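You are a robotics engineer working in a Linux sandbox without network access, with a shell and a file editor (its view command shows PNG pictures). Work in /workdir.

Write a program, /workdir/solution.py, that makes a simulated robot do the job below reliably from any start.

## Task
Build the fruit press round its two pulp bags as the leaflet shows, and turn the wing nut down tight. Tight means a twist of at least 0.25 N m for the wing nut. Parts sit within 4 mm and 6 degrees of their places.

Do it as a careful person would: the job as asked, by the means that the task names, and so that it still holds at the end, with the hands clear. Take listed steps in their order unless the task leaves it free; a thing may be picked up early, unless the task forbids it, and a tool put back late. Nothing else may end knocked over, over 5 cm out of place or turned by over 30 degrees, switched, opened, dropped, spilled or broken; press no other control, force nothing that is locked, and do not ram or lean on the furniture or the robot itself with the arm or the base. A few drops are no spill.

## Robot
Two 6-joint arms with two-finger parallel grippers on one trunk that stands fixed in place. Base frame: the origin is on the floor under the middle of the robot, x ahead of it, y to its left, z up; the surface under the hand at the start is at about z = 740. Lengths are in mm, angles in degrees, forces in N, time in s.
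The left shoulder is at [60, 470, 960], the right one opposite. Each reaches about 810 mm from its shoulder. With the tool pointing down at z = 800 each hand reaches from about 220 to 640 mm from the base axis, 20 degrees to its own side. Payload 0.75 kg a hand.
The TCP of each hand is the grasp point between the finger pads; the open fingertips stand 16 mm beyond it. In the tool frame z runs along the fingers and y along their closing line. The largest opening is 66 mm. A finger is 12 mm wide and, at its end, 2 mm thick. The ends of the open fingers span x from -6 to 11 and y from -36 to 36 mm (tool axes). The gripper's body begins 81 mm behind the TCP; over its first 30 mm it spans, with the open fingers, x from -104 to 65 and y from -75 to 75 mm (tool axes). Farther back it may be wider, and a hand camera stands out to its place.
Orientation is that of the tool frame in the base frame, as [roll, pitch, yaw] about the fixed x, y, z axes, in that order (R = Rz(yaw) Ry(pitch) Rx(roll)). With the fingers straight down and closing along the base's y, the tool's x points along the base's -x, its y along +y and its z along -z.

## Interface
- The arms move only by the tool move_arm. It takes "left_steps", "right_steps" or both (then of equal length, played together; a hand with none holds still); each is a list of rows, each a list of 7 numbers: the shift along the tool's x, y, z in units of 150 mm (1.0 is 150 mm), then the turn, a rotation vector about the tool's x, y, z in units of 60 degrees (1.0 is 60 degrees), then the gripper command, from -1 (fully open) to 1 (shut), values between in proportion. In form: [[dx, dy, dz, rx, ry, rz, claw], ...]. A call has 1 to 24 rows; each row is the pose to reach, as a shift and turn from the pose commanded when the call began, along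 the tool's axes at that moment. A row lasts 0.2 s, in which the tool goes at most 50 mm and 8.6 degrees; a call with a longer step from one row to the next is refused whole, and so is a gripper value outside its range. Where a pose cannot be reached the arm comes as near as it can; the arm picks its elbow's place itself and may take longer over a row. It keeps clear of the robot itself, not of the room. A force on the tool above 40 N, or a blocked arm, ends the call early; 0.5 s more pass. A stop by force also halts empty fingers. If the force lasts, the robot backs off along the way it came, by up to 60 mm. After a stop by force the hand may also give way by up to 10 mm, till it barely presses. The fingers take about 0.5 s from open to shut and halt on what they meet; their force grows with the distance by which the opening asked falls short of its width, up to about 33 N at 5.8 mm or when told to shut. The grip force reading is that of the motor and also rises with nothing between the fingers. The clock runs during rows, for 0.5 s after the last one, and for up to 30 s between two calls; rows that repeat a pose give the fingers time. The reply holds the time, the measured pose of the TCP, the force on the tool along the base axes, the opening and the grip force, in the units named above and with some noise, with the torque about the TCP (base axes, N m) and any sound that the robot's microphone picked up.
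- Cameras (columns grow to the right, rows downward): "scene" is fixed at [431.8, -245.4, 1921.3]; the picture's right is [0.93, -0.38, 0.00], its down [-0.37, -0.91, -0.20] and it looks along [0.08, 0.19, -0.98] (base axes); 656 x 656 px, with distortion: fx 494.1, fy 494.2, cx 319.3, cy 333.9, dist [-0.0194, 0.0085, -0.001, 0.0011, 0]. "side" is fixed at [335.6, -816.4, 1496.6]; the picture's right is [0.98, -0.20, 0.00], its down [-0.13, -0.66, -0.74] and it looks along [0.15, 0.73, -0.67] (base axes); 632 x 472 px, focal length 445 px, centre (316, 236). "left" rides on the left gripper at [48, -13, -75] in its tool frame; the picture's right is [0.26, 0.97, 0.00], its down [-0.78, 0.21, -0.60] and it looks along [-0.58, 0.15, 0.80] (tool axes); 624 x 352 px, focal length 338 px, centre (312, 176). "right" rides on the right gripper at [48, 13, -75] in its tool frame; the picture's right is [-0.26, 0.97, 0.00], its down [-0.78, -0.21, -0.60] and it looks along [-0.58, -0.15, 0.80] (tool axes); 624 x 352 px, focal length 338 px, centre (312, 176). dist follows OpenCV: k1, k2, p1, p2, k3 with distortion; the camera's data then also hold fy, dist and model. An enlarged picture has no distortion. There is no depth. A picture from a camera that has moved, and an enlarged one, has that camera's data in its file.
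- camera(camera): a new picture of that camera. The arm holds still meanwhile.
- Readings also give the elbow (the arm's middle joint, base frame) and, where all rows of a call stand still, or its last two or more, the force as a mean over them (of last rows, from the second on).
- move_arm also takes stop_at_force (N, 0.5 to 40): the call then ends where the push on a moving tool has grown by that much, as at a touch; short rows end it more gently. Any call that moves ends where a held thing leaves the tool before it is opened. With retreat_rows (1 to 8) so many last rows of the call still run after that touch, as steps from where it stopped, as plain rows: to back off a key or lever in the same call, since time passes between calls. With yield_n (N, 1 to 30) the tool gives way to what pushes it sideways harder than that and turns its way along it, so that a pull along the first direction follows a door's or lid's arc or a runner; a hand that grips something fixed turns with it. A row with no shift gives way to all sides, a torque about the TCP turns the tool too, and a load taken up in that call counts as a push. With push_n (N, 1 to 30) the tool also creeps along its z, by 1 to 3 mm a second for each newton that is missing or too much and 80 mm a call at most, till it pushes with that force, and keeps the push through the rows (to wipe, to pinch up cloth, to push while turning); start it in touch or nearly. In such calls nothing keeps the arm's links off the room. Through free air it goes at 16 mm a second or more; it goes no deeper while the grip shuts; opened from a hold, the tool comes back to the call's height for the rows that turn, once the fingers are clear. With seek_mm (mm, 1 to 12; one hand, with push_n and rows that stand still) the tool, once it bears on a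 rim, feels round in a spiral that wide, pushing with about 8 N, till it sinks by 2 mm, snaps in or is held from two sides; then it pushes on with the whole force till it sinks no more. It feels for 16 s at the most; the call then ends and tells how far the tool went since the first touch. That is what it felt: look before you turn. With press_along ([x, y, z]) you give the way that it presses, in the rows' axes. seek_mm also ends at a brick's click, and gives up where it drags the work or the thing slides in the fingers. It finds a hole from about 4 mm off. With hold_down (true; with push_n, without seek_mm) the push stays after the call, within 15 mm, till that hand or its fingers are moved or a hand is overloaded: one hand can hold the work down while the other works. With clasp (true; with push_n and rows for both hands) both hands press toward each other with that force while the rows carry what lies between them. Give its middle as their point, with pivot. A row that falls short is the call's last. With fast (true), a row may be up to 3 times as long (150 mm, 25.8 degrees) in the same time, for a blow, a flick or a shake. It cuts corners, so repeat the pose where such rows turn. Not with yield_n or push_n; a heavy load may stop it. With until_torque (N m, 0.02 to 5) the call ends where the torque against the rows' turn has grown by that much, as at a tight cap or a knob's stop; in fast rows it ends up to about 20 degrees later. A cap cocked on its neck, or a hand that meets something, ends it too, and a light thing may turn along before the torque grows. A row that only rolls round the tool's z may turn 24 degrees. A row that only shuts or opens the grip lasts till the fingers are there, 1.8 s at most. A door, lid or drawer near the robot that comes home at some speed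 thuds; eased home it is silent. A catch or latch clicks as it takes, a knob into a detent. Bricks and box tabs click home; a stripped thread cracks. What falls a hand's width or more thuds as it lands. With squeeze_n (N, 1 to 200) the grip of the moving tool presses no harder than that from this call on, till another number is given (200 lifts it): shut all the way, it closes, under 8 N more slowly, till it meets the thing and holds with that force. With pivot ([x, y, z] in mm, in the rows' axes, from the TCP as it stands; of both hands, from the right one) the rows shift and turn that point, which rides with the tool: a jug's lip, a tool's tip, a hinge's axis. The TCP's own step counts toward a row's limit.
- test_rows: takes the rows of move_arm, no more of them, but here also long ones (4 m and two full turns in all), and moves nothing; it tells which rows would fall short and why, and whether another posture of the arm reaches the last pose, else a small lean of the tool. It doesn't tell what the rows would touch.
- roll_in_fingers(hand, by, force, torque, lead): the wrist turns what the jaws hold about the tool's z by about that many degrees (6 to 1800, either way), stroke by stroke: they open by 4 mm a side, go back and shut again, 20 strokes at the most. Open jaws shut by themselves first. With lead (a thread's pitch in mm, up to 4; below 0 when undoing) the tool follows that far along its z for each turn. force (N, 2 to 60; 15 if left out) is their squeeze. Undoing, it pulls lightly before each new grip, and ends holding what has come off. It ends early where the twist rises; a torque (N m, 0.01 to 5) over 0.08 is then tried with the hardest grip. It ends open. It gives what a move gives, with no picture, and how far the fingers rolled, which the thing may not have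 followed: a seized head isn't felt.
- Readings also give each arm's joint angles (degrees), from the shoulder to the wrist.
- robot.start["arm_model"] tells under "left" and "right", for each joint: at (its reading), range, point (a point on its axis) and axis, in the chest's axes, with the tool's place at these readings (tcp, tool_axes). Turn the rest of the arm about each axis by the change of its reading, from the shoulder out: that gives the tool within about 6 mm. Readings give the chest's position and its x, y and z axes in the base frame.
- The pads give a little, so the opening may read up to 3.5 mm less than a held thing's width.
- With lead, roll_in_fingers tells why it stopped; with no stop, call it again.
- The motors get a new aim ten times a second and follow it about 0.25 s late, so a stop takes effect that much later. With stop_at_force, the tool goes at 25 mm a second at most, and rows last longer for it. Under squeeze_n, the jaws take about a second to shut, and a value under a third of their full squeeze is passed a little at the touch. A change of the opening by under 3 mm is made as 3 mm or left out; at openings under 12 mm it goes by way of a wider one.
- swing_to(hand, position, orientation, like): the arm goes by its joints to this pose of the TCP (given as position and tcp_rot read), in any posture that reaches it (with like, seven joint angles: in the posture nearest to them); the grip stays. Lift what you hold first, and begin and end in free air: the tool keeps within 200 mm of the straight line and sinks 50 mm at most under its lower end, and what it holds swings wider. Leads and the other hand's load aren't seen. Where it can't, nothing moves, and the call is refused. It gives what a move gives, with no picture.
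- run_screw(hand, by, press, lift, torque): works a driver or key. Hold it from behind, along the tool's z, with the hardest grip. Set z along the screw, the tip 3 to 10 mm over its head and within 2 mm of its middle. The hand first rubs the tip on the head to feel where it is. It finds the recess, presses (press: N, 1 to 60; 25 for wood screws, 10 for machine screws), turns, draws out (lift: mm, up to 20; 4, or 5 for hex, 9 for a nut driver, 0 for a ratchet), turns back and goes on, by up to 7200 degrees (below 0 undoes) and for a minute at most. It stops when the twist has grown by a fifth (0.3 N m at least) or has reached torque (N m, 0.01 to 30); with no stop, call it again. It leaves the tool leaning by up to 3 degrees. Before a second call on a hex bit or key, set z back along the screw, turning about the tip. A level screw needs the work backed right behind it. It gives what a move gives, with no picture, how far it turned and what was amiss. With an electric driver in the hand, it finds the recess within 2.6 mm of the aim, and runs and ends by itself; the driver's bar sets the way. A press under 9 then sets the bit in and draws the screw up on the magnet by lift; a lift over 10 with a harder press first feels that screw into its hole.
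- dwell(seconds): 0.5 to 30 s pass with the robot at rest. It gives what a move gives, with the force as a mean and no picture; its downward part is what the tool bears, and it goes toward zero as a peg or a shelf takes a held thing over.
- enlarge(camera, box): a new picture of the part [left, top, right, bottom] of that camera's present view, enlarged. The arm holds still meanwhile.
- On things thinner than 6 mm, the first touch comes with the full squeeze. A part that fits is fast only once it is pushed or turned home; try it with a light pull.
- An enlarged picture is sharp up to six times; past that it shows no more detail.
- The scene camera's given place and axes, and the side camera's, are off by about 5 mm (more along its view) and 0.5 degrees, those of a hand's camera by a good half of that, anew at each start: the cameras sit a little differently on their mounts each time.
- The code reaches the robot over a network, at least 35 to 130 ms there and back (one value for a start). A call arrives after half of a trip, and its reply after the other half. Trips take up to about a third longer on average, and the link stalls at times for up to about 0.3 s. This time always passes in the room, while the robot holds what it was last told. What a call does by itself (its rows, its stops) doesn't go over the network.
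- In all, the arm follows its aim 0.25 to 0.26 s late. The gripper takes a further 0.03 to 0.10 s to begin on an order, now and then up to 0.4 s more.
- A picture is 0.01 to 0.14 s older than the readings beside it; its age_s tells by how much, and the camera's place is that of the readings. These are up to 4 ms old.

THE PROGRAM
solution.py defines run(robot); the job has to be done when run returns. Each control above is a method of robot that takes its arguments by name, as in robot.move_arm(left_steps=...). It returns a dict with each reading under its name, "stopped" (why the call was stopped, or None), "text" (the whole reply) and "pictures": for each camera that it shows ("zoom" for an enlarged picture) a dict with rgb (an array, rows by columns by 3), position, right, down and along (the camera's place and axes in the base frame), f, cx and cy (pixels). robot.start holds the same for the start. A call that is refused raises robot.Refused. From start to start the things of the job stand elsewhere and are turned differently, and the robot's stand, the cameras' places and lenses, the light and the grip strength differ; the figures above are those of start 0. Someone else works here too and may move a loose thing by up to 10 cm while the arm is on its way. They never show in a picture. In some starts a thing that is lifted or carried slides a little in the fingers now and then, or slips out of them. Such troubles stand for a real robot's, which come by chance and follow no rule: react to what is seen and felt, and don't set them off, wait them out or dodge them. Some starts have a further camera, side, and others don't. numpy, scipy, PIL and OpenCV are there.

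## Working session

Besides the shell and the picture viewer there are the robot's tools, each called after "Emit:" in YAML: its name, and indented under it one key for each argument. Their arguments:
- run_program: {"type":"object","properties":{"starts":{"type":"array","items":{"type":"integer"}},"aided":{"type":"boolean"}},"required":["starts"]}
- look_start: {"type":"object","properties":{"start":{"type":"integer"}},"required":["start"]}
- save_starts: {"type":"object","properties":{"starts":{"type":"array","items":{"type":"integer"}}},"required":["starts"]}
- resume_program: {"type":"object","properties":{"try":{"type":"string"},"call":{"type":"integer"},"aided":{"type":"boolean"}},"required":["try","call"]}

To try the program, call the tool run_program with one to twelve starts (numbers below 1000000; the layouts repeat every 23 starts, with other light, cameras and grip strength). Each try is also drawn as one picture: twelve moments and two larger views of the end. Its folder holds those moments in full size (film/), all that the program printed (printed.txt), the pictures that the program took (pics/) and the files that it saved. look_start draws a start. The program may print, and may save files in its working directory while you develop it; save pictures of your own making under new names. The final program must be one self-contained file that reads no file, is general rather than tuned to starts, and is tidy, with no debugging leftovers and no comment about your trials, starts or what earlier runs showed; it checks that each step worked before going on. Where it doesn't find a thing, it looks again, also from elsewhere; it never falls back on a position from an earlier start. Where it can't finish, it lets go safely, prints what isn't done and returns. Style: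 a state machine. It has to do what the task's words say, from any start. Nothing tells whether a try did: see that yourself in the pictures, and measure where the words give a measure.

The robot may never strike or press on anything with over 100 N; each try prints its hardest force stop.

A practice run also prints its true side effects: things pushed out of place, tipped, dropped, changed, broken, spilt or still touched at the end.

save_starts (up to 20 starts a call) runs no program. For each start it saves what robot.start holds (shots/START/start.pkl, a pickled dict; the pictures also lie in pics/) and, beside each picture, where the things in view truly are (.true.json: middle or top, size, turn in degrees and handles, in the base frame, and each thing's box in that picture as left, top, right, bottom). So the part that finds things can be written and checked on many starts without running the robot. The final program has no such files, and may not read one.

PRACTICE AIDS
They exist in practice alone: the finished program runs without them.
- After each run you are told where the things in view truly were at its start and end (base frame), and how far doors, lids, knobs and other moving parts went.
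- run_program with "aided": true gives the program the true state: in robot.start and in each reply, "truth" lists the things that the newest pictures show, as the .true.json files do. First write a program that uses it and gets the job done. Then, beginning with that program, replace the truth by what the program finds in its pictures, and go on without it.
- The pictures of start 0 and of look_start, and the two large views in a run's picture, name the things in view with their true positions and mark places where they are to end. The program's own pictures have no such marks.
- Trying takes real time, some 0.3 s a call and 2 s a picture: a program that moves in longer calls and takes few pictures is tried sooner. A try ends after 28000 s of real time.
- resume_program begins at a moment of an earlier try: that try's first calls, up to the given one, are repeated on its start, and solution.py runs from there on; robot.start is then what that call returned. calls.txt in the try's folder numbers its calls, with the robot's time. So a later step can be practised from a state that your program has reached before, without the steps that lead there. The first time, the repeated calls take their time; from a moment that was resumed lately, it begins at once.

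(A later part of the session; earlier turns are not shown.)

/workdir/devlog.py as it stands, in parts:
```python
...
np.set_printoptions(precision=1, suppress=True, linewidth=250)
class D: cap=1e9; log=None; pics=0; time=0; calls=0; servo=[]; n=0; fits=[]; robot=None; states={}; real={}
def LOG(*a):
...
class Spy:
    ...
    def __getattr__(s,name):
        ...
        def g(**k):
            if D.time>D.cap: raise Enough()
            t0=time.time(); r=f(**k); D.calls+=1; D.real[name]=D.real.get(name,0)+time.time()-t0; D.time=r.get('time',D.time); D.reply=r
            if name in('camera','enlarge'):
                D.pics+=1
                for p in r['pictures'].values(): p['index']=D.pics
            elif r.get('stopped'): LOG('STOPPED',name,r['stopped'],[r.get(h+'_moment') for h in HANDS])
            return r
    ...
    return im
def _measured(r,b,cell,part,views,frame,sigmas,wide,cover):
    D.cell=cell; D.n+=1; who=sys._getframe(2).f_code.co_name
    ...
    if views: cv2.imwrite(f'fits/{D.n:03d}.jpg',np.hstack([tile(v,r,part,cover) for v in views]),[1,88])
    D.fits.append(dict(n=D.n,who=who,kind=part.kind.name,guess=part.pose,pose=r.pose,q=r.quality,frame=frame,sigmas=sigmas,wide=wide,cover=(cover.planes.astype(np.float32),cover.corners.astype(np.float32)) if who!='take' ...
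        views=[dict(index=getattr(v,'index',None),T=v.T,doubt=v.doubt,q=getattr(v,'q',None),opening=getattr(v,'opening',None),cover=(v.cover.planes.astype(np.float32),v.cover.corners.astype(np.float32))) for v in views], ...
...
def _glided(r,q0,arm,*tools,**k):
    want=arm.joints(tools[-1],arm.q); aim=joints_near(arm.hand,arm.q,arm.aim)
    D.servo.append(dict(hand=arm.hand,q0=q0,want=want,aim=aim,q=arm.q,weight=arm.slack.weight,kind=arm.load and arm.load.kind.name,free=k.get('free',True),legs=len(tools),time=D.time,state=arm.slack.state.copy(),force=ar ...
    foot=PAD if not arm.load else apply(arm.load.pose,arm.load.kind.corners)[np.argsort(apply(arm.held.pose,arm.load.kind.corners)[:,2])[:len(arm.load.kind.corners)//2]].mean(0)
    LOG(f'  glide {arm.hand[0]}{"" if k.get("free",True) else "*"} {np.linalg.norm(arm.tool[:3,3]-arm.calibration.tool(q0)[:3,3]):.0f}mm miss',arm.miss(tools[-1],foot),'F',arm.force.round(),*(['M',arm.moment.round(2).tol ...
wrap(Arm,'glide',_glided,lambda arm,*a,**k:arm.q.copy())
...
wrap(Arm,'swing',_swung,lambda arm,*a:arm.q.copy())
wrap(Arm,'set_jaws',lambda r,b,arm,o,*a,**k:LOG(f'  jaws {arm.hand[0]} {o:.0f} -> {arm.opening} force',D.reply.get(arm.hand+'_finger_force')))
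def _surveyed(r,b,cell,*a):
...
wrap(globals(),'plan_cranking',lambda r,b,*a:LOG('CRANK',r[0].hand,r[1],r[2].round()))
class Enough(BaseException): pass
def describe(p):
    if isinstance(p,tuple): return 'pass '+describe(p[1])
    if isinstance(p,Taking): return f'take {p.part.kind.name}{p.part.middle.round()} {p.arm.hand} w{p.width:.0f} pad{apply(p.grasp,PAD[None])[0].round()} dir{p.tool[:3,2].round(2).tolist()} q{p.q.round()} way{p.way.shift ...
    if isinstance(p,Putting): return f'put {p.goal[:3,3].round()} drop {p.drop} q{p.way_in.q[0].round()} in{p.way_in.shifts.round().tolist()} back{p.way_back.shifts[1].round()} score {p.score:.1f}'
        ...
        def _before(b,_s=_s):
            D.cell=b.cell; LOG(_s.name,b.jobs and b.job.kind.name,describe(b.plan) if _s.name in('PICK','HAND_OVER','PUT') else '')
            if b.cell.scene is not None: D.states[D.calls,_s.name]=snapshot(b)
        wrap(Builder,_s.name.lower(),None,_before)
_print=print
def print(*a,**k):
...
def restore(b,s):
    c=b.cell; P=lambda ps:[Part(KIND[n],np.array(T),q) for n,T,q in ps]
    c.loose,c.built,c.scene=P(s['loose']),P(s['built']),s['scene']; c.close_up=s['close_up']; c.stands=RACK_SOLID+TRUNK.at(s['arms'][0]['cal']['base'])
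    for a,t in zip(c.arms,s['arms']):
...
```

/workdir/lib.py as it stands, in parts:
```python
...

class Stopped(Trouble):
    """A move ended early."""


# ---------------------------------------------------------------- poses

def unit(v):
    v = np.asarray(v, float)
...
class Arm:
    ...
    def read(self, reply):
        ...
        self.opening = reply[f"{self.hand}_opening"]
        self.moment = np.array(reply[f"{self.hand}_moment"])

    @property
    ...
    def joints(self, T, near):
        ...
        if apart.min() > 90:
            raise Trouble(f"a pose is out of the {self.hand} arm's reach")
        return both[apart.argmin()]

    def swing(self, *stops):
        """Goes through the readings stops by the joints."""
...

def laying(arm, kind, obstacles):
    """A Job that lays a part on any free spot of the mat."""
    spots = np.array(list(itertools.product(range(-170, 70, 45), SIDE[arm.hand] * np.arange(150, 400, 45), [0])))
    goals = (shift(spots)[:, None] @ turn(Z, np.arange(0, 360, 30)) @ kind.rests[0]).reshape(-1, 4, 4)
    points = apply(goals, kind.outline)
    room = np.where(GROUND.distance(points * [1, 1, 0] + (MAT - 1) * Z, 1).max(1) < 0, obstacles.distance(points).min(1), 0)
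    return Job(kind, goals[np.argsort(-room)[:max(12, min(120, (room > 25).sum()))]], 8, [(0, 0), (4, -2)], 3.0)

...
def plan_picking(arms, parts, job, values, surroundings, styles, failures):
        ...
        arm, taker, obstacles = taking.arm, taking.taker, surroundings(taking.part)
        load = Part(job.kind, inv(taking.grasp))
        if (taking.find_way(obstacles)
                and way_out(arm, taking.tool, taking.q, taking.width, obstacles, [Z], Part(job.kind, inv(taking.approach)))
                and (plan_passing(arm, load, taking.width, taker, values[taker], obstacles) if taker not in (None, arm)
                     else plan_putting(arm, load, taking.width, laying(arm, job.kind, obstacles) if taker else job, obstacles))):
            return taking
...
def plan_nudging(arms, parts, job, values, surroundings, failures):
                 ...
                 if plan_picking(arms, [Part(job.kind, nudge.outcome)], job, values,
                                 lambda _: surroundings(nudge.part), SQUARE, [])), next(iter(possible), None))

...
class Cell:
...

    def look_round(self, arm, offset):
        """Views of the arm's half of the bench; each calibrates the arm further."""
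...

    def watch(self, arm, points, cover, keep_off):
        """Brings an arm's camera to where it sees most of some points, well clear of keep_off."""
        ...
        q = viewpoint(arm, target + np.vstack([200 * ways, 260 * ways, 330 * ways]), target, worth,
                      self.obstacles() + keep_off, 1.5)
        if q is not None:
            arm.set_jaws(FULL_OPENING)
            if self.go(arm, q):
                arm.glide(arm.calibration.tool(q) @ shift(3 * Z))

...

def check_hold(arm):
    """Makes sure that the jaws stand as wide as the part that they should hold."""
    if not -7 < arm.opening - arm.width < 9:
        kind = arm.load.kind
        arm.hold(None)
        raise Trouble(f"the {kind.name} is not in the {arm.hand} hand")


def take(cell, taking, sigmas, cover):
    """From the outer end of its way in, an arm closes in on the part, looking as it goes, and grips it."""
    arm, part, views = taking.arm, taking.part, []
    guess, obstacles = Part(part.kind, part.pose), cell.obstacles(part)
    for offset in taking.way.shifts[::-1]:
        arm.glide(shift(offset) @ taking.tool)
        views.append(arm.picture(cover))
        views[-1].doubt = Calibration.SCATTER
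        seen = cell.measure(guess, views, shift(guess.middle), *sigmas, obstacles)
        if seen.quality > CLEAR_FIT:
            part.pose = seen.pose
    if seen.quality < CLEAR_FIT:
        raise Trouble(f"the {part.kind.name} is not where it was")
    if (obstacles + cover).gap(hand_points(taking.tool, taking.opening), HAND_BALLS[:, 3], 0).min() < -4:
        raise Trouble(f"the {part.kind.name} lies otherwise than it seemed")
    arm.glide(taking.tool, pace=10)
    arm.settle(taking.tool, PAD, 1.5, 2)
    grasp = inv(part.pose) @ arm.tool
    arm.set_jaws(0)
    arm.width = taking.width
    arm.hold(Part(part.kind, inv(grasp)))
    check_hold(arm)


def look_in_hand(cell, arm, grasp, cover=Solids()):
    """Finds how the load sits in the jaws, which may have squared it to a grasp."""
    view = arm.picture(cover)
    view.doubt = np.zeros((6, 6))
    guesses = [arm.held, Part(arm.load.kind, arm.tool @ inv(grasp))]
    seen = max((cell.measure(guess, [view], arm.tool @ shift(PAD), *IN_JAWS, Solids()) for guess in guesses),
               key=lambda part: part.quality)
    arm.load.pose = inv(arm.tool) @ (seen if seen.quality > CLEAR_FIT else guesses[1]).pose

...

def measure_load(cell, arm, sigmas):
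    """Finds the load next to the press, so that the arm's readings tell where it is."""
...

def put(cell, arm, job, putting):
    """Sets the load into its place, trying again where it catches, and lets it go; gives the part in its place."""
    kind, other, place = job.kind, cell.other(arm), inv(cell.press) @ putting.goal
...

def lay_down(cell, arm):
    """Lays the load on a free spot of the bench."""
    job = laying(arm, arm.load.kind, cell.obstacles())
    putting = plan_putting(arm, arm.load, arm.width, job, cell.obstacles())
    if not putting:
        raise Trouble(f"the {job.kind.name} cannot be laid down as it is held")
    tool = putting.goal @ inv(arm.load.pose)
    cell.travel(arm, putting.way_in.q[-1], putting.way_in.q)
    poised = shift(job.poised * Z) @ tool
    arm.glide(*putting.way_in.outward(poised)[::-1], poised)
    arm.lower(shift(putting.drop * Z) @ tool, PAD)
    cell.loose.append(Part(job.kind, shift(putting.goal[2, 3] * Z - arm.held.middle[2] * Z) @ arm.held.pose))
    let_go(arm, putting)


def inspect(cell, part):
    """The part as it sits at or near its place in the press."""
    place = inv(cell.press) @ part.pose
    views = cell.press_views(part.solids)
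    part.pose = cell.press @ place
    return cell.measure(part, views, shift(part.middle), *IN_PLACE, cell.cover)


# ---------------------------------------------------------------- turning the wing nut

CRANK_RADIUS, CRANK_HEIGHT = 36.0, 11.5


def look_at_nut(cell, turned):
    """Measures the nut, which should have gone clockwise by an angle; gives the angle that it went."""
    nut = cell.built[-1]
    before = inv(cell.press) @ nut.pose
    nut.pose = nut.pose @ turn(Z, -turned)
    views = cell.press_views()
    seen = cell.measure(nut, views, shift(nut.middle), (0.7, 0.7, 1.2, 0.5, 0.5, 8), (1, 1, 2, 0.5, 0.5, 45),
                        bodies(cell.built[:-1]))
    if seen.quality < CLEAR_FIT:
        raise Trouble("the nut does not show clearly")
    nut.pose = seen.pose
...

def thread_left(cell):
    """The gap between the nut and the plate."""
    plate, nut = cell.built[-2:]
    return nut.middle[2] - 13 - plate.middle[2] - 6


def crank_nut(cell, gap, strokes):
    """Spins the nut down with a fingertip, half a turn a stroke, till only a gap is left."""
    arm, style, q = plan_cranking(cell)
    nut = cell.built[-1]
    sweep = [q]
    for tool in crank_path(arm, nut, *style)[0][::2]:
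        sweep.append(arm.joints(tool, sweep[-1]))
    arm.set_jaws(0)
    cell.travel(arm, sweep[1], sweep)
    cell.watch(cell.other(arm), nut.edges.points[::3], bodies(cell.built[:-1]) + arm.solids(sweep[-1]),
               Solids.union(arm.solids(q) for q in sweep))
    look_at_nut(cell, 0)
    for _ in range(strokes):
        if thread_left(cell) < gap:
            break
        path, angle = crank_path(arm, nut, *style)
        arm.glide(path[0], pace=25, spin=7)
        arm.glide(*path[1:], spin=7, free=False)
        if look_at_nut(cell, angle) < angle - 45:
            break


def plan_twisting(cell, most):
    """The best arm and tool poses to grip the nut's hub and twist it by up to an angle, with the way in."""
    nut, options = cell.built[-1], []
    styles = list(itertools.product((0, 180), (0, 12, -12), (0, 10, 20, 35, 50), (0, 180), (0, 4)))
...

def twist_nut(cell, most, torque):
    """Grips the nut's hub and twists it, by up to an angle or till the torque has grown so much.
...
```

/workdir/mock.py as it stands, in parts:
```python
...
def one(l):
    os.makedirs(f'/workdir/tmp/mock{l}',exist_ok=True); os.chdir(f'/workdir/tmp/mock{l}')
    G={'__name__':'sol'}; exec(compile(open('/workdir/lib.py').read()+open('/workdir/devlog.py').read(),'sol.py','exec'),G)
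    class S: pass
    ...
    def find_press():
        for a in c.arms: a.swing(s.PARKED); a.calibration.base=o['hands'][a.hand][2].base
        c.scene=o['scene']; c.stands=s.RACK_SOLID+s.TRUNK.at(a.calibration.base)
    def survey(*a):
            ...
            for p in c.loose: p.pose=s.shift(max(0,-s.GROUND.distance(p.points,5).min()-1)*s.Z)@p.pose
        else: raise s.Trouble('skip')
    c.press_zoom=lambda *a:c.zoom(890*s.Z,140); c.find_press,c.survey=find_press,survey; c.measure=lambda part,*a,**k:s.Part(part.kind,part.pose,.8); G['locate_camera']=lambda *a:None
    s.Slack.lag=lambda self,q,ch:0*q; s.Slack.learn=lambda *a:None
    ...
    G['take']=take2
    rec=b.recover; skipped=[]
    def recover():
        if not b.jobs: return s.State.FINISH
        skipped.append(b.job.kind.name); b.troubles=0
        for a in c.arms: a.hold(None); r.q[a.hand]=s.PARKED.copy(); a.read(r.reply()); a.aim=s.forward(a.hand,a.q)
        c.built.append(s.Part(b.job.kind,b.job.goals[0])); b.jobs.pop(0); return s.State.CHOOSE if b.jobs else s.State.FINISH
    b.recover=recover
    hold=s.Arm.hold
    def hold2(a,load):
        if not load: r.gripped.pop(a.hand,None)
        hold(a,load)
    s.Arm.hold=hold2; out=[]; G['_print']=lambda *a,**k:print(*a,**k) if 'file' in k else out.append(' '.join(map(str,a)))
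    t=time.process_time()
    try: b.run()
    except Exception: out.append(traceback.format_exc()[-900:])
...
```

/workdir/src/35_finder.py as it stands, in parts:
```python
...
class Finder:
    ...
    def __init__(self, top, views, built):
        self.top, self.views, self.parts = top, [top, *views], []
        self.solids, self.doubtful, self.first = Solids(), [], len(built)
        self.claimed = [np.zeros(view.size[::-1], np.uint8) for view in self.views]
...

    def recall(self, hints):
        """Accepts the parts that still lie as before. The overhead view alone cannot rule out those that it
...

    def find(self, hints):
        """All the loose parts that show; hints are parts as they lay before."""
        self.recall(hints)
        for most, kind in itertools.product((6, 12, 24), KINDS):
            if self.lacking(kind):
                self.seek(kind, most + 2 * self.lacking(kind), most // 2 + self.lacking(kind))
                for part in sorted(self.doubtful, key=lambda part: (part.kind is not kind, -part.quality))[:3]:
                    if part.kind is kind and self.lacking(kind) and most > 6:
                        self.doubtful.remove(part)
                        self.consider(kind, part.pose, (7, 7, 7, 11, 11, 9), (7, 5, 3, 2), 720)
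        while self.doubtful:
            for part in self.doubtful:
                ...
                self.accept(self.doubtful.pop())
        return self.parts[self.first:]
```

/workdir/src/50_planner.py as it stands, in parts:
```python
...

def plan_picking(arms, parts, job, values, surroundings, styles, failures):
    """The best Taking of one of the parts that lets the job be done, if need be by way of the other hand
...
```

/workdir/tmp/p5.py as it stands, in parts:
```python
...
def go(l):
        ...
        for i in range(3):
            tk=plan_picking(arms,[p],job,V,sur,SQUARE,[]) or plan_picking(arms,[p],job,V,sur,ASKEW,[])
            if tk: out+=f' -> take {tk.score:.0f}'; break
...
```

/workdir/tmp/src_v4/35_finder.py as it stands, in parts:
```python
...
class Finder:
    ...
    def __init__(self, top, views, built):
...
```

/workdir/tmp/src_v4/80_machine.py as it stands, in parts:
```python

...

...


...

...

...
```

```bash
cd /workdir; cat > tmp/e1.py <<'EOF'
from tools_sub import *
swap('35','    def recall(self, hints):','        for most, kind in','''    def find(self, hints):
        """All the loose parts that show. Hints are parts as they lay before; those that the close views
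        do not show are taken to lie there still."""
        first = len(self.parts)
        for part in sorted(hints, key=lambda part: -part.quality):
            if self.lacking(part.kind):
                if sum(view.sees(part.middle, bodies(self.parts[:first])) for view in self.views[1:]) < 2:
                    self.accept(part)
                else:
                    self.consider(part.kind, part.pose, (1.5, 1.5, 1, 1.5, 1.5, 2))
''')
sub('35','return self.parts[self.first:]','return self.parts[first:]')
sub('35','self.solids, self.doubtful, self.first = Solids(), [], len(built)','self.solids, self.doubtful = Solids(), []')
swap('60','    def look_round(','    def watch(','''    def look_round(self, arm, lookouts):
        """Views of the bench from near some lookouts; each calibrates the arm further."""
        views, missed = [], []
        near = np.array(list(itertools.product((0, -35, -70), (0, 35, -35), (0, -30))), float)
        for eye, target in lookouts:
            q = viewpoint(arm, eye + near, target, lambda place: -np.linalg.norm(place - eye) / 25, self.obstacles() + UNKNOWN)
            if q is not None and self.go(arm, q, UNKNOWN):
                arm.glide(arm.calibration.tool(q) @ shift(4 * Z))
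                views.append(arm.picture())
                missed += [views[-1]] * (not arm.calibrate(views[-1], self.built))
        self.park(arm, UNKNOWN)
        for view in missed:
            arm.calibrate(view, self.built)
        if len(arm.calibration.sightings) < 3:
            raise Trouble(f"the {arm.hand} camera does not show the press clearly")
        return views

    def survey(self, offset, spot=None):
        """Finds the loose parts anew, all over the bench or round a spot; offset shifts the lookouts."""
        for arm in self.arms:
            self.park(arm)
        if self.close_up:
            self.press_zoom(Solids())
        top = self.overhead()
        if not self.close_up:
            self.press_zoom(Solids())
        lookouts = np.array([apply(arm.calibration.base, (LOOKOUTS + [offset, 0 * offset]) * [1, SIDE[arm.hand], 1])
                             for arm in self.arms])
        wanted = np.ones(lookouts.shape[:2], bool)
        if spot is not None:
            eyes, targets = lookouts[:, :, 0], lookouts[:, :, 1]
            cost = angle_between(targets - eyes, spot - eyes) + np.linalg.norm(spot - eyes, axis=2) / 10
            wanted = cost <= np.sort(cost, None)[3]
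        views = [view for arm, some, chosen in zip(self.arms, lookouts, wanted) for view in self.look_round(arm, some[chosen])]
        self.loose = Finder(top, views, self.built).find(self.loose)

''')

# ---- skills
swap('70','def check_hold(arm):','def measure_load(','''def check_hold(arm):
    """Makes sure that the load is still between the jaws."""
    if arm.opening < 4:
        kind = arm.load.kind
        arm.hold(None)
        raise Trouble(f"the {kind.name} has left the {arm.hand} hand")


def close_in(cell, taking, sigmas, cover):
    """From the outer end of its way in, an arm comes up to the part, measuring it as it goes."""
    arm, part, views = taking.arm, taking.part, []
    guess, obstacles = Part(part.kind, part.pose), cell.obstacles(part)
    for offset in taking.way.shifts[::-1]:
        arm.glide(shift(offset) @ taking.tool)
        views.append(arm.picture(cover))
        views[-1].doubt = Calibration.SCATTER
        seen = cell.measure(guess, views, shift(guess.middle), *sigmas, obstacles)
        if seen.quality > CLEAR_FIT:
            part.pose = seen.pose
    if seen.quality < CLEAR_FIT:
        raise Trouble(f"the {part.kind.name} is not where it was")
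    if (obstacles + cover).gap(hand_points(taking.tool, taking.opening), HAND_BALLS[:, 3], 0).min() < -4:
        raise Trouble(f"the {part.kind.name} lies otherwise than it seemed")
    arm.glide(taking.tool, pace=10)


def take(cell, taking, sigmas, cover):
    """An arm closes in on the part and grips it."""
    arm, part = taking.arm, taking.part
    close_in(cell, taking, sigmas, cover)
    arm.settle(taking.tool, PAD, 1.5, 2)
    grasp = inv(part.pose) @ arm.tool
    arm.set_jaws(0)
    arm.width = taking.width
    if not -8 < arm.opening - arm.width < 9:
        raise Trouble(f"the {arm.hand} hand did not get hold of the {part.kind.name}")
    arm.hold(Part(part.kind, inv(grasp)))


def look_in_hand(cell, arm, grasp=None):
    """Finds how the load sits in the jaws, which may have squared it to a grasp or let it swivel.
    Gives how far it has moved, in mm and degrees together."""
    check_hold(arm)
    before, other = arm.load.pose, cell.other(arm).solids()
    seats = between(before, before if grasp is None else inv(grasp), np.array([1, 0.5, 0]))
    swivels = shift(PAD) @ turn(Y, np.array([15, -15, 30, -30, 45, -45])) @ shift(-PAD) @ seats[0]
    views = [arm.picture(other), cell.zoom(arm.held.middle, 110, (arm.solids() + other).grown(3))]
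    views[0].doubt, views[1].doubt = np.zeros((6, 6)), 4 * views[1].doubt
    seen = cell.measure(Part(arm.load.kind, arm.tool @ seats[0]), views, arm.tool @ shift(PAD), *IN_JAWS, Solids(),
                        arm.tool @ np.vstack([seats[1:], swivels]))
    arm.load.pose = inv(arm.tool) @ seen.pose if seen.quality > CLEAR_FIT else seats[0]
    moved = np.linalg.norm(twist(inv(before) @ arm.load.pose))
    # A block's two sides differ by less than a picture shows; the opening tells which one the jaws hold.
    if arm.load.kind is BLOCK and (arm.opening > 22.1) != (abs(arm.load.pose[1, 2]) > 0.7):
        arm.load.pose = arm.load.pose @ turn(Y, 90)
    arm.width = max(arm.width, arm.opening + 1)
    return moved


def back_off(cell, arm, liked, extra=Solids()):
    """Moves an arm, with its load, out of a tight spot."""
    way = way_out(arm, arm.tool, arm.q, arm.opening, cell.obstacles() + extra, liked, arm.load)
    try:
        arm.glide(*(way.outward(arm.tool) if way else [shift(50 * unit(liked[0])) @ arm.tool]))
    except OutOfReach:
        arm.swing(arm.q + 7 * LIFT)


def pick(cell, taking):
    arm = taking.arm
    arm.set_jaws(taking.opening)
    cell.travel(arm, taking.way.q[-1], taking.way.q)
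    take(cell, taking, ON_BENCH, cell.other(arm).solids())
    cell.loose.remove(taking.part)
    back_off(cell, arm, [Z])
    look_in_hand(cell, arm, taking.grasp)


def slide(cell, nudge):
    """Slides a part along the bench with the shut fingers."""
    arm, part = nudge.arm, nudge.part
    change = nudge.outcome @ inv(part.pose)
    arm.set_jaws(0)
    cell.travel(arm, nudge.way.q[-1], nudge.way.q)
    close_in(cell, nudge, ON_BENCH, cell.other(arm).solids())
    arm.glide(*shift([nudge.bearing, nudge.bearing + nudge.stroke]) @ nudge.tool, pace=8, free=False)
    arm.glide(shift(nudge.stroke - 0.3 * nudge.bearing) @ nudge.tool, free=False)
    part.pose = change @ part.pose
    back_off(cell, arm, backward(arm.tool))


def hand_over(cell, giver, q, taking):
    """The giver holds its load out at the readings q, and the other arm takes it."""
    taker = taking.arm
    if giver.room(q, taker.solids()) < 25:
        cell.park(taker)
    cell.travel(giver, q)
    giver.glide(giver.calibration.tool(q))
    if look_in_hand(cell, giver) > 12:
        raise Trouble(f"the {giver.load.kind.name} has moved in the hand")
    taking.part.pose = giver.held.pose
    taker.set_jaws(taking.opening)
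    if not cell.go(taker, taking.way.q[-1]):
        raise Trouble(f"the {taker.hand} arm finds no way to the other hand")
    try:
        take(cell, taking, OFFERED, giver.solids())
    finally:
        giver.load.pose = inv(giver.tool) @ taking.part.pose
    giver.hold(None)
    giver.set_jaws(giver.width + 2 * STAND_OFF)
    back_off(cell, giver, backward(giver.tool)[1:], taker.solids() + taker.held.solids)
    taker.glide(taker.tool)
    look_in_hand(cell, taker, taking.grasp)


''')
swap('70','def lay_down(cell, arm):',None,'''def lay_down(cell, arm):
    """Sets the load on a free spot of the mat: handily if it can, else as it hangs under the hand."""
    kind = arm.load.kind
    for rest in (kind.rests[0], kind.resting(-arm.load.pose[2, :3]), *kind.rests[1:3]):
        job = laying(arm, kind, rest, cell.obstacles())
        putting = plan_putting(arm, arm.load, arm.width, job, cell.obstacles())
        if putting:
            break
    else:
        raise Trouble(f"the {kind.name} cannot be laid down as it is held")
    tool = putting.goal @ inv(arm.load.pose)
    cell.travel(arm, putting.way_in.q[-1], putting.way_in.q)
    poised = shift(job.poised * Z) @ tool
    arm.glide(*putting.way_in.outward(poised)[::-1], poised)
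    arm.lower(shift(putting.drop * Z) @ tool, PAD)
    laid = Part(kind, shift(putting.goal[2, 3] * Z - arm.held.middle[2] * Z) @ arm.held.pose)
    cell.loose.append(laid)
    let_go(arm, putting)
    return laid


def inspect(cell, part):
    """The part as it sits at or near its place in the press, and whether that is near enough.
    While it does not seem so, each arm in turn takes a closer look."""
    place, ring = inv(cell.press) @ part.pose, part.kind in (SLEEVE, HOOP, NUT)
    others = turn(Z, np.array([30, 60, 90, 120, 150])) if part.kind is NUT else np.zeros((0, 4, 4))
    for arm in (None, *sorted(cell.arms, key=lambda arm: -arm.tool[0, 3])):
        if arm:
            cell.park(cell.other(arm), part.solids)
            cell.watch(arm, part.edges.points[::2], cell.cover, part.solids)
        views = cell.press_views(part.solids)
        part.pose = cell.press @ place
        seen = cell.measure(part, views, shift(part.middle), *IN_PLACE, cell.cover, part.pose @ others)
        error = twist(inv(part.pose) @ seen.pose)
        if seen.quality > CLEAR_FIT and np.linalg.norm(error[:3]) < 4 and np.linalg.norm(error[3:5 if ring else 6]) < 6:
            return seen, True
    return seen, False
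''')
sub('10','''class Stopped(Trouble):
    """A move ended early."""
''','''class Stopped(Trouble):
    """A move ended early."""


class OutOfReach(Trouble):
    """An arm cannot take up a pose."""
''')
sub('45','raise Trouble(f"a pose is out of','raise OutOfReach(f"a pose is out of')
sub('50','def laying(arm, kind, obstacles):\n    """A Job that lays a part on any free spot of the mat."""','def laying(arm, kind, rest, obstacles):\n    """A Job that lays a part on any free spot of the mat, as in the pose rest."""')
sub('50','@ turn(Z, np.arange(0, 360, 30)) @ kind.rests[0]).reshape','@ turn(Z, np.arange(0, 360, 30)) @ rest).reshape')
sub('50','''        load = Part(job.kind, inv(taking.grasp))
''','''        load = Part(job.kind, inv(taking.grasp))
        then = laying(arm, job.kind, job.kind.rests[0], obstacles) if taker is arm else job
''')
sub('50','laying(arm, job.kind, obstacles) if taker else job, obstacles))):','then, obstacles))):')
sub('50','8, [(0, 0), (4, -2)], 3.0)','8, [(0, 0), (4, -2), (8, -6)], 3.0)')
sub('60','''            if self.go(arm, q):
                arm.glide(arm.calibration.tool(q) @ shift(3 * Z))''','''            if self.go(arm, q, extra):
                arm.glide(arm.calibration.tool(q) @ shift(3 * Z))''')
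sub('60','def watch(self, arm, points, cover, keep_off):','def watch(self, arm, points, cover, keep_off, extra=Solids()):')
sub('60','self.obstacles() + keep_off, 1.5)','self.obstacles() + keep_off + extra, 1.5)')
sub('70','cell.watch(arm, part.edges.points[::2], cell.cover, part.solids)','cell.watch(arm, part.edges.points[::2], cell.cover, Solids(), part.solids)')
EOF
PYTHONPATH=. python tmp/e1.py; grep -n "opening\b" src/40_arm_model.py | head -3; grep -h "NUT \|CRANK\|TWIST" runs/018_start13/log.txt runs/018_start2/log.txt | cut -c1-120 | head -30
```

```text
180:def finger_solids(opening):
181:    finger = FINGER_SOLID.at(shift(opening / 2 * Y))
200:def hand_points(tools, opening):
149s c111 u18 CRANK left (0, 180, 50) [ 55.  34.  85.  65. -54. -56.]
163s c120 u18 NUT asked 0 went 0 z 987.60 yaw 120 gap 968.60
169s c124 u19 NUT asked 142 went 132 z 986.92 yaw -12 gap 967.92
180s c129 u19 NUT asked 190 went 182 z 985.95 yaw 166 gap 966.95
191s c134 u19 NUT asked 189 went 181 z 985.01 yaw -14 gap 966.01
202s c139 u20 NUT asked 188 went 177 z 984.13 yaw 169 gap 965.13
213s c144 u20 NUT asked 192 went 182 z 983.29 yaw -13 gap 964.29
224s c149 u20 NUT asked 189 went 179 z 982.35 yaw 168 gap 963.35
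235s c154 u21 NUT asked 190 went 182 z 981.48 yaw -14 gap 962.48
246s c159 u21 NUT asked 188 went 180 z 980.46 yaw 166 gap 961.46
246s c159 u21 TWIST left dir [-1.  -0.2  0. ] x [-0.  0. -1.] q [ 52.  40.  84.  65. -58. -53.] angle 100.0
248s c160 u21 CRANK left (10, 180, 50) [ 54.  32.  83.  80. -47. -69.]
258s c168 u22 NUT asked 0 went 0 z 980.37 yaw 166 gap 961.37
267s c173 u22 NUT asked 189 went 184 z 979.44 yaw -17 gap 960.44
278s c178 u23 NUT asked 185 went 178 z 978.58 yaw 165 gap 959.58
289s c183 u23 NUT asked 187 went 180 z 977.65 yaw -15 gap 958.65
300s c188 u23 NUT asked 187 went 180 z 976.75 yaw 164 gap 957.75
311s c194 u24 PRINT CRANK: the nut does not show clearly
315s c196 u24 CRANK left (10, 180, 50) [ 54.  33.  83.  79. -47. -68.]
325s c204 u25 NUT asked 0 went 74 z 976.35 yaw 81 gap 957.35
333s c209 u25 PRINT CRANK: the nut does not show clearly
333s c209 u26 CRANK left (10, 180, 50) [ 49.  32.  85.  78. -47. -67.]
344s c217 u26 PRINT CRANK: the nut does not show clearly
348s c219 u26 CRANK left (10, 180, 50) [ 49.  32.  85.  78. -47. -67.]
366s c230 u27 PRINT CRANK: the nut does not show clearly
199s c152 u21 TWIST right dir [ 1. -0.  0.] x [ 0. -0. -1.] q [ 37.  31.  98. -31. -46.  26.] angle 73.8676807815119
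201s c153 u21 TWIST right dir [ 1. -0.  0.] x [ 0. -0. -1.] q [ 37.  31.  98. -31. -46.  26.] angle 73.8676807815119
202s c154 u21 TWIST right dir [ 1. -0.  0.] x [ 0. -0. -1.] q [ 37.  31.  98. -31. -46.  26.] angle 73.8676807815119
203s c155 u22 TWIST right dir [ 1. -0.  0.] x [ 0. -0. -1.] q [ 37.  31.  98. -31. -46.  26.] angle 73.8676807815119
205s c156 u22 TWIST right dir [ 1. -0.  0.] x [ 0. -0. -1.] q [ 37.  31.  98. -31. -46.  26.] angle 73.8676807815119
```

```bash
cd /workdir; cat > tmp/e1.py <<'EOF'
from tools_sub import *
sub('70','''    moved = np.linalg.norm(twist(inv(before) @ arm.load.pose))
''','')
sub('70','    return moved\n','    return np.linalg.norm(twist(inv(before) @ arm.load.pose))\n')
sub('45','''        self.moment = np.array(reply[f"{self.hand}_moment"])
''','')
sub('75','CRANK_RADIUS, CRANK_HEIGHT = 36.0, 11.5\n','''CRANK_RADIUS, CRANK_HEIGHT = 36.0, 11.5
# The height of the nut's middle at the end of the thread, and how much thread one stroke of cranking may need.
SEAT, STROKE = 976.35, 1.45
# The twist asked for (N m), with a margin over what counts as tight.
TIGHT = 0.4
''')
swap('75','def thread_left(cell):','def plan_twisting','''def thread_left(cell):
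    """How far the nut can still go down."""
    plate, nut = cell.built[-2:]
    return nut.middle[2] - max(SEAT, plate.middle[2] + 19.5)


def watch_nut(cell, arm, sweep, at):
    """Brings the other arm's camera to the nut, out of the way of an arm's postures sweep; at is the
    posture in which the arm will be for the pictures."""
    cell.watch(cell.other(arm), cell.built[-1].edges.points[::3], bodies(cell.built[:-1]) + arm.solids(at),
               Solids.union(arm.solids(q) for q in sweep))


def crank_nut(cell):
    """Spins the nut down with a fingertip, half a turn a stroke, as long as it follows freely."""
    arm, style, q = plan_cranking(cell)
    nut = cell.built[-1]
    sweep = arm.follow(crank_path(arm, nut, *style)[0][::2], q)
    arm.set_jaws(0)
    cell.travel(arm, sweep[0], sweep)
    watch_nut(cell, arm, sweep, sweep[-1])
    look_at_nut(cell, 0)
    while thread_left(cell) > STROKE:
        path, angle = crank_path(arm, nut, *style)
        arm.glide(path[0], pace=25, spin=7)
        arm.glide(*path[1:], spin=7, free=False)
        if look_at_nut(cell, angle) < max(angle - 45, 10):
            break


''')
swap('75','def twist_nut(',None,'''def twist_nut(cell, most):
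    """Grips the nut's hub and twists it, by up to an angle or till it is tight.
    Gives the angles that the hand and the nut went, and whether the torque ended the twist."""
    arm, grasp, way, angle = plan_twisting(cell, most)
    nut, turns = cell.built[-1], turn(Z, -np.linspace(0, angle, int(angle / 6) + 2))
    arm.set_jaws(44)
    sweep = [*arm.follow(nut.pose @ turns[::3] @ grasp, way.q[0]), *way.q]
    cell.travel(arm, way.q[-1], sweep)
    watch_nut(cell, arm, sweep, way.q[1])
    arm.glide(shift(way.shifts[0]) @ nut.pose @ grasp)
    look_at_nut(cell, 0)
    start = shift(nut.middle) @ turn(Z, azimuth(nut.pose[:, 0]))
    arm.glide(start @ grasp, pace=10)
    arm.settle(start @ grasp, PAD, 1.2)
    arm.set_jaws(0)
    if abs(arm.opening - 34) > 6:
        raise Trouble("the hand did not get hold of the nut")
    gripped, resisted = arm.tool, False
    try:
        arm.glide(*(start @ turns[1:] @ inv(start) @ gripped), spin=2.1, free=False, until_torque=TIGHT)
    except Stopped as stop:
        resisted = "torque" in str(stop)
    turned = -twist(arm.tool @ inv(gripped))[5]
    arm.set_jaws(44)
    back_off(cell, arm, [Z])
    return turned, look_at_nut(cell, turned), resisted
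''')
sub('45','''    def swing(self, *stops):''','''    def follow(self, tools, near):
        """The readings for a row of tool poses, beginning near the readings given."""
        return list(itertools.accumulate(tools, lambda q, T: self.joints(T, q), initial=near))[1:]

    def swing(self, *stops):''')
open('/workdir/src/80_machine.py','w').write('''

# ---------------------------------------------------------------- the state machine

class State(enum.Enum):
    (START, SURVEY, CHOOSE, NUDGE, PICK, CARRY, HAND_OVER, PUT, LAY_DOWN, CHECK, CRANK, TIGHTEN, RECOVER, FINISH,
     END) = range(15)


class Builder:
    """Works through the leaflet. Each state is a method that returns the next state."""
    # How many setbacks it takes for one part, and in all, before it gives up.
    PATIENCE, ENDURANCE = 12, 45

    def __init__(self, robot):
        self.cell, self.jobs, self.tight = Cell(robot), list(LEAFLET), False
        self.plan = self.values = self.placed = self.spot = None
        self.surveys = self.passes = self.mishaps = self.misses = self.setbacks = self.all_setbacks = 0
        self.failures = []

    @property
    def job(self):
        return self.jobs[0].at(self.cell.press)

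    @property
    def holder(self):
        return next((arm for arm in self.cell.arms if arm.load), None)

    def run(self, state=State.START):
        while state is not State.END:
            try:
                state = getattr(self, state.name.lower())()
            except (Trouble, self.cell.robot.Refused, ArithmeticError, LookupError, ValueError, cv2.error) as trouble:
                print(f"{state.name}: {trouble}")
                state = self.set_back(State.RECOVER)

    def set_back(self, state):
        """Counts a setback; gives the state, or FINISH if there have been too many."""
        self.setbacks, self.all_setbacks = self.setbacks + 1, self.all_setbacks + 1
        return state if self.setbacks < self.PATIENCE and self.all_setbacks < self.ENDURANCE else State.FINISH

    def start(self):
        self.cell.find_press()
        return State.SURVEY

    def survey(self):
        """Looks round the spot where something went otherwise than planned, or else all over the bench."""
        spot, self.spot = self.spot, None
        self.surveys += 1
        self.cell.survey(30 * heading(137 * self.surveys) * (self.surveys > 1), spot)
        return State.CHOOSE

    def rate_grasps(self):
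        self.values = {arm: self.job.values(arm, self.cell.obstacles()) for arm in self.cell.arms}

    def choose(self):
        """Plans to take a part for the next place, or to slide one to where it can be taken.
        One that lies on the press goes first."""
        cell, job = self.cell, self.job
        parts = [part for part in cell.loose if part.kind is job.kind]
        if not parts:
            raise Trouble(f"no {job.kind.name} is in view")
        self.rate_grasps()
        on_press = [part for part in parts if np.hypot(*part.middle[:2]) < 100 and part.middle[2] > 800]
        for some in filter(None, (on_press, parts)):
            task = cell.arms, some, job, self.values, cell.obstacles, self.failures
            self.plan = (self.misses % 3 == 2 and plan_nudging(*task)) or plan_taking(*task) or plan_nudging(*task)
            if self.plan:
                return State.NUDGE if isinstance(self.plan, Nudge) else State.PICK
        raise Trouble(f"no {job.kind.name} can be taken")

    def attempt(self, skill):
        """Carries out the plan for a loose part; if that fails, the part has to be found anew."""
        part, tool = self.plan.part, self.plan.tool
        self.spot = part.middle
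        try:
            skill(self.cell, self.plan)
        except Trouble:
            self.failures.append(tool)
            self.misses, part.quality = self.misses + 1, 0.0
            raise

    def nudge(self):
        self.attempt(slide)
        self.misses, self.spot = 0, self.plan.part.middle
        return self.set_back(State.SURVEY)

    def pick(self):
        self.passes = self.mishaps = 0
        self.attempt(pick)
        self.spot = None
        return State.LAY_DOWN if self.plan.taker is self.plan.arm else State.CARRY

    def carry(self):
        arm, other, obstacles = self.holder, self.cell.other(self.holder), self.cell.obstacles()
        if self.mishaps >= 3:
            return State.LAY_DOWN
        self.plan = plan_putting(arm, arm.load, arm.width, self.job, obstacles)
        poor = not self.passes and self.plan and self.plan.score < self.values[other].max() - PASSING - 2
        if poor or (not self.plan and self.passes < 3):
            passing = plan_passing(arm, arm.load, arm.width, other, self.values[other], obstacles)
            if passing:
                self.plan = passing
                return State.HAND_OVER
        return State.PUT if self.plan else State.LAY_DOWN

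    def hand_over(self):
        hand_over(self.cell, self.holder, *self.plan)
        self.passes += 1
        return State.CARRY

    def put(self):
        self.placed = put(self.cell, self.holder, self.job, self.plan)
        return State.CHECK

    def lay_down(self):
        self.spot = lay_down(self.cell, self.holder).middle
        return self.set_back(State.SURVEY)

    def check(self):
        seen, sits = inspect(self.cell, self.placed)
        self.placed = None
        if not sits:
            self.cell.loose += [seen] * int(seen.quality > CLEAR_FIT)
            raise Trouble(f"the {seen.kind.name} does not sit in its place")
        self.cell.built.append(seen)
        self.jobs.pop(0)
        self.setbacks = self.misses = 0
        return State.CHOOSE if self.jobs else State.CRANK

    def crank(self):
        if thread_left(self.cell) > STROKE:
            crank_nut(self.cell)
        return State.TIGHTEN

    def tighten(self):
        """The nut is tight when, at the end of its thread, it stands still against a full twist."""
        turned, went, resisted = twist_nut(self.cell, 100)
        if went > 8:
            return State.CRANK
        self.tight = (resisted or turned > went + 15) and thread_left(self.cell) < 1
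        return State.FINISH if self.tight else self.set_back(State.CRANK)

    def recover(self):
        """Frees the hands, and finds out what they hold."""
        cell = self.cell
        self.mishaps += 1
        reply = cell.robot.dwell(seconds=0.5)
        for arm in cell.arms:
            arm.read(reply)
            if arm.opening < 4:
                arm.hold(None)
        for arm in sorted(cell.arms, key=lambda arm: arm.load is not None):
            other = cell.other(arm)
            near = other.solids() + (other.held.solids if other.load else Solids())
            if not arm.load and arm.claw == 1 and arm.opening > 4:
                arm.set_jaws(arm.opening + 2 * STAND_OFF)
            if arm.room(arm.q, cell.obstacles() + GROUND + near) < 15:
                back_off(cell, arm, [Z] if arm.load else backward(arm.tool), near)
        if self.holder:
            look_in_hand(cell, self.holder)
            return State.CARRY
        if not self.jobs:
            self.jobs, self.placed = LEAFLET[-1:], cell.built.pop()
        if self.setbacks % 4 == 3:
            self.spot = None
        return State.START if cell.scene is None else State.CHECK if self.placed else State.SURVEY

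    def finish(self):
        """Lets go, clears the hands, and tells what is left to do."""
        steps = [functools.partial(lay_down, self.cell, self.holder)] * (self.holder is not None)
        for step in steps + [functools.partial(self.cell.park, arm) for arm in self.cell.arms]:
            try:
                step()
            except (Trouble, self.cell.robot.Refused) as trouble:
                print(f"FINISH: {trouble}")
        left = [f"fit the {job.kind.name}" for job in self.jobs] + ["tighten the wing nut"] * (not self.tight)
        print("Not done: " + ", ".join(left) if left else "The press is built and the wing nut is tight.")
        return State.END


def run(robot):
    Builder(robot).run()
''')
# planner: one entry for taking
sub('50','def plan_picking(arms, parts, job, values, surroundings, styles, failures):','def plan_picking(arms, parts, job, values, surroundings, failures, styles):')
open('/workdir/src/50_planner.py','a').write('''

def plan_taking(*task):
    """A square Taking if there is a good one, else the better of that and a skewed one."""
    square = plan_picking(*task, SQUARE)
    if square and square.score > 3:
        return square
    return max(filter(None, (square, plan_picking(*task, ASKEW))), key=lambda taking: taking.score, default=None)
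''')
sub('52','lambda _: surroundings(nudge.part), SQUARE, [])','lambda _: surroundings(nudge.part), [], SQUARE)')
sub('35','if sum(view.sees(part.middle, bodies(self.parts[:first])) for view in self.views[1:]) < 2:','if part.quality and sum(view.sees(part.middle, bodies(self.parts[:first])) for view in self.views[1:]) < 2:')
EOF
PYTHONPATH=. python tmp/e1.py; grep -l "ASKEW\|SQUARE" tmp/*.py; grep -h "STOPPED" runs/01[5-8]*/log.txt | cut -d' ' -f5-22 | sed 's/[0-9.]\+/N/g' | cut -c1-100 | sort | uniq -c | sort -rn | head
```

```text
tmp/e1.py
tmp/p1.py
tmp/p4.py
tmp/p5.py
      7 move_arm stopped in row N (right hand): the force on the tool passed its limit at N N
      4 move_arm stopped in row N (right hand): the held thing left the tool; the commanded pose is now
      1 move_arm stopped in row N (left hand): the held thing left the tool; the commanded pose is now
      1 move_arm stopped in row N (left hand): the arm was blocked; the commanded pose is now the measured
```

```bash
cd /workdir; cat > tmp/e2.py <<'EOF'
from tools_sub import *
sub('80','''        self.attempt(pick)
        self.spot = None
''','''        self.attempt(pick)
''')
sub('80','''        if self.mishaps >= 3:
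            return State.LAY_DOWN''','''        self.placed = self.spot = None
        if self.mishaps >= 3:
            return State.LAY_DOWN''')
sub('80','''        self.placed = put(self.cell, self.holder, self.job, self.plan)
''','''        self.placed = Part(self.job.kind, self.plan.goal)
        put(self.cell, self.holder, self.job, self.plan, self.placed)
''')
sub('80','''        if not sits:
            self.cell.loose += [seen] * int(seen.quality > CLEAR_FIT)
            raise Trouble(f"the {seen.kind.name} does not sit in its place")
''','''        if seen.quality < CLEAR_FIT:
            raise Trouble(f"the {seen.kind.name} is not in its place")
        if not sits:
            print(f"CHECK: the {seen.kind.name} does not sit right")
            self.cell.loose.append(seen)
            return self.set_back(State.CHOOSE)
''')
sub('80','''        if went > 8:
            return State.CRANK
        self.tight = (resisted or turned > went + 15) and thread_left(self.cell) < 1
''','''        self.twists += 1
        if went > 8 and self.twists < 40:
            return State.CRANK
        self.tight = went <= 8 and (resisted or turned > went + 15) and thread_left(self.cell) < 1
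''')
sub('80','self.surveys = self.passes = self.mishaps = self.misses = self.setbacks','self.surveys = self.passes = self.twists = self.mishaps = self.misses = self.setbacks')
sub('80','''            near = other.solids() + (other.held.solids if other.load else Solids())
''','''            near = other.solids() + bodies(filter(None, (other.load and other.held, not self.holder and self.placed)))
''')
sub('75','    while thread_left(cell) > STROKE:\n','    for _ in range(16):\n        if thread_left(cell) <= STROKE:\n            break\n')
sub('70','''def put(cell, arm, job, putting):
    """Sets the load into its place, trying again where it catches, and lets it go; gives the part in its place."""''','''def put(cell, arm, job, putting, placed):
    """Sets the load into its place, trying again where it catches, and lets it go; placed is the part there."""''')
sub('70','''                let_go(arm, putting)
                return Part(kind, cell.press @ place)
''','''                placed.pose = cell.press @ place
                return let_go(arm, putting)
''')
# devlog
sub('devlog.py','def _measured(r,b,cell,part,views,frame,sigmas,wide,cover):','def _measured(r,b,cell,part,views,frame,sigmas,wide,cover,others=()):')
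sub('devlog.py',"if who!='take' else None","if who!='close_in' else None")
sub('devlog.py',"force=arm.force,op='glide'","force=D.move[arm.hand+'_contact_force'],op='glide'")
sub('devlog.py',"'F',arm.force.round(),*(['M',arm.moment.round(2).tolist()]","'F',np.round(D.move[arm.hand+'_contact_force']),*(['M',D.move[arm.hand+'_moment']]")
sub('devlog.py',"            elif r.get('stopped'): LOG('STOPPED',name,r['stopped'],[r.get(h+'_moment') for h in HANDS])","            else: D.move=r\n            if r.get('stopped'): LOG('STOPPED',name,r['stopped'],[(r.get(h+'_moment'),r.get(h+'_contact_force')) for h in HANDS])")
sub('devlog.py',"t0=time.time(); r=f(**k);","t0=time.time()\n            try: r=f(**k)\n            except s.Refused as e: LOG('REFUSED',name,e); raise\n            if name=='swing_to': LOG('  swing_to',np.round(k['like']),r[k['hand']+'_joint angles'])\n           ")
sub('devlog.py',"c.stands=RACK_SOLID+TRUNK","c.stands=RACK_SOLID+FURNITURE+TRUNK")
sub('devlog.py',"    if isinstance(p,Taking):","    if isinstance(p,Nudge): return f'nudge {p.part.kind.name}{p.part.middle.round()} {p.arm.hand} tip{apply(p.tool,FINGERTIP[None])[0].round()} dir{p.tool[:3,2].round(2).tolist()} bearing{p.bearing.round()} stroke{p.stroke.round()} to{p.outcome[:3,3].round()} score {p.score:.1f}'\n    if isinstance(p,Taking):")
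sub('devlog.py',"score {p.score:.1f} skew","then {p.taker and p.taker.hand} score {p.score:.1f} skew")
sub('devlog.py',"('PICK','HAND_OVER','PUT')","('PICK','HAND_OVER','PUT','NUDGE')")
sub('devlog.py',"        wrap(Builder,_s.name.lower(),None,_before)\n","""        def _state(b,f=getattr(Builder,_s.name.lower()),before=_before):
            before(b)
            try: return f(b)
            except Trouble: raise
            except Exception: LOG(traceback.format_exc()); raise
        setattr(Builder,_s.name.lower(),_state)
""")
sub('devlog.py',"D.reply.get(arm.hand+'_finger_force')","D.move.get(arm.hand+'_finger_force')")
sub('devlog.py',"class D: cap=1e9;","class D: move={}; cap=1e9;")
sub('devlog.py',"class Enough(","wrap(globals(),'twist_nut',lambda r,b,*a:LOG('TWISTED hand %.0f nut %.0f resisted %s'%r))\nclass Enough(")
sub('mock.py',"        else: raise s.Trouble('skip')\n","")
sub('mock.py',"c.stands=s.RACK_SOLID+s.TRUNK","c.stands=s.RACK_SOLID+s.FURNITURE+s.TRUNK")
sub('mock.py',"    rec=b.recover; skipped=[]\n","""    rec=b.recover; skipped=[]
    look=G['look_at_nut']
    def look2(cell,t):
        n=cell.built[-1]; t=min(t,(n.middle[2]-s.SEAT)*200); n.pose=s.shift(-t/200*s.Z)@n.pose; return look(cell,t)
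    G['look_at_nut']=look2
    tw=G['twist_nut']
    def tw2(cell,*a):
        r.gripped.update(left=0,right=0); sj=s.Arm.set_jaws
        def jaws(a,o): r.gripped[a.hand]=34*(o==0); sj(a,o)
        s.Arm.set_jaws=jaws
        try: return tw(cell,*a)
        finally: s.Arm.set_jaws=sj
    G['twist_nut']=tw2
""")
sub('mock.py',"b.troubles=0","b.setbacks=0")
EOF
PYTHONPATH=. python tmp/e2.py; ./build.sh; sed -i 's/SQUARE,\[\])/[],SQUARE)/g; s/ASKEW,\[\])/[],ASKEW)/g' tmp/p1.py tmp/p4.py tmp/p5.py; time ./py mock.py 0 1 4 15 | cut -c1-900
```

```text
0: sim 1161s pics 414 calls 1015 cpu 47 | The press is built and the wing nut is tight.
1: sim 1082s pics 395 calls 994 cpu 85 | CRANK: a pose is out of the left arm's reach | Not done: tighten the wing nut
4: sim 1241s pics 421 calls 1048 cpu 70 | The press is built and the wing nut is tight.
15: sim 1267s pics 440 calls 1108 cpu 81 | The press is built and the wing nut is tight.
real	2m48.266s
user	4m43.057s
sys	0m1.925s
```

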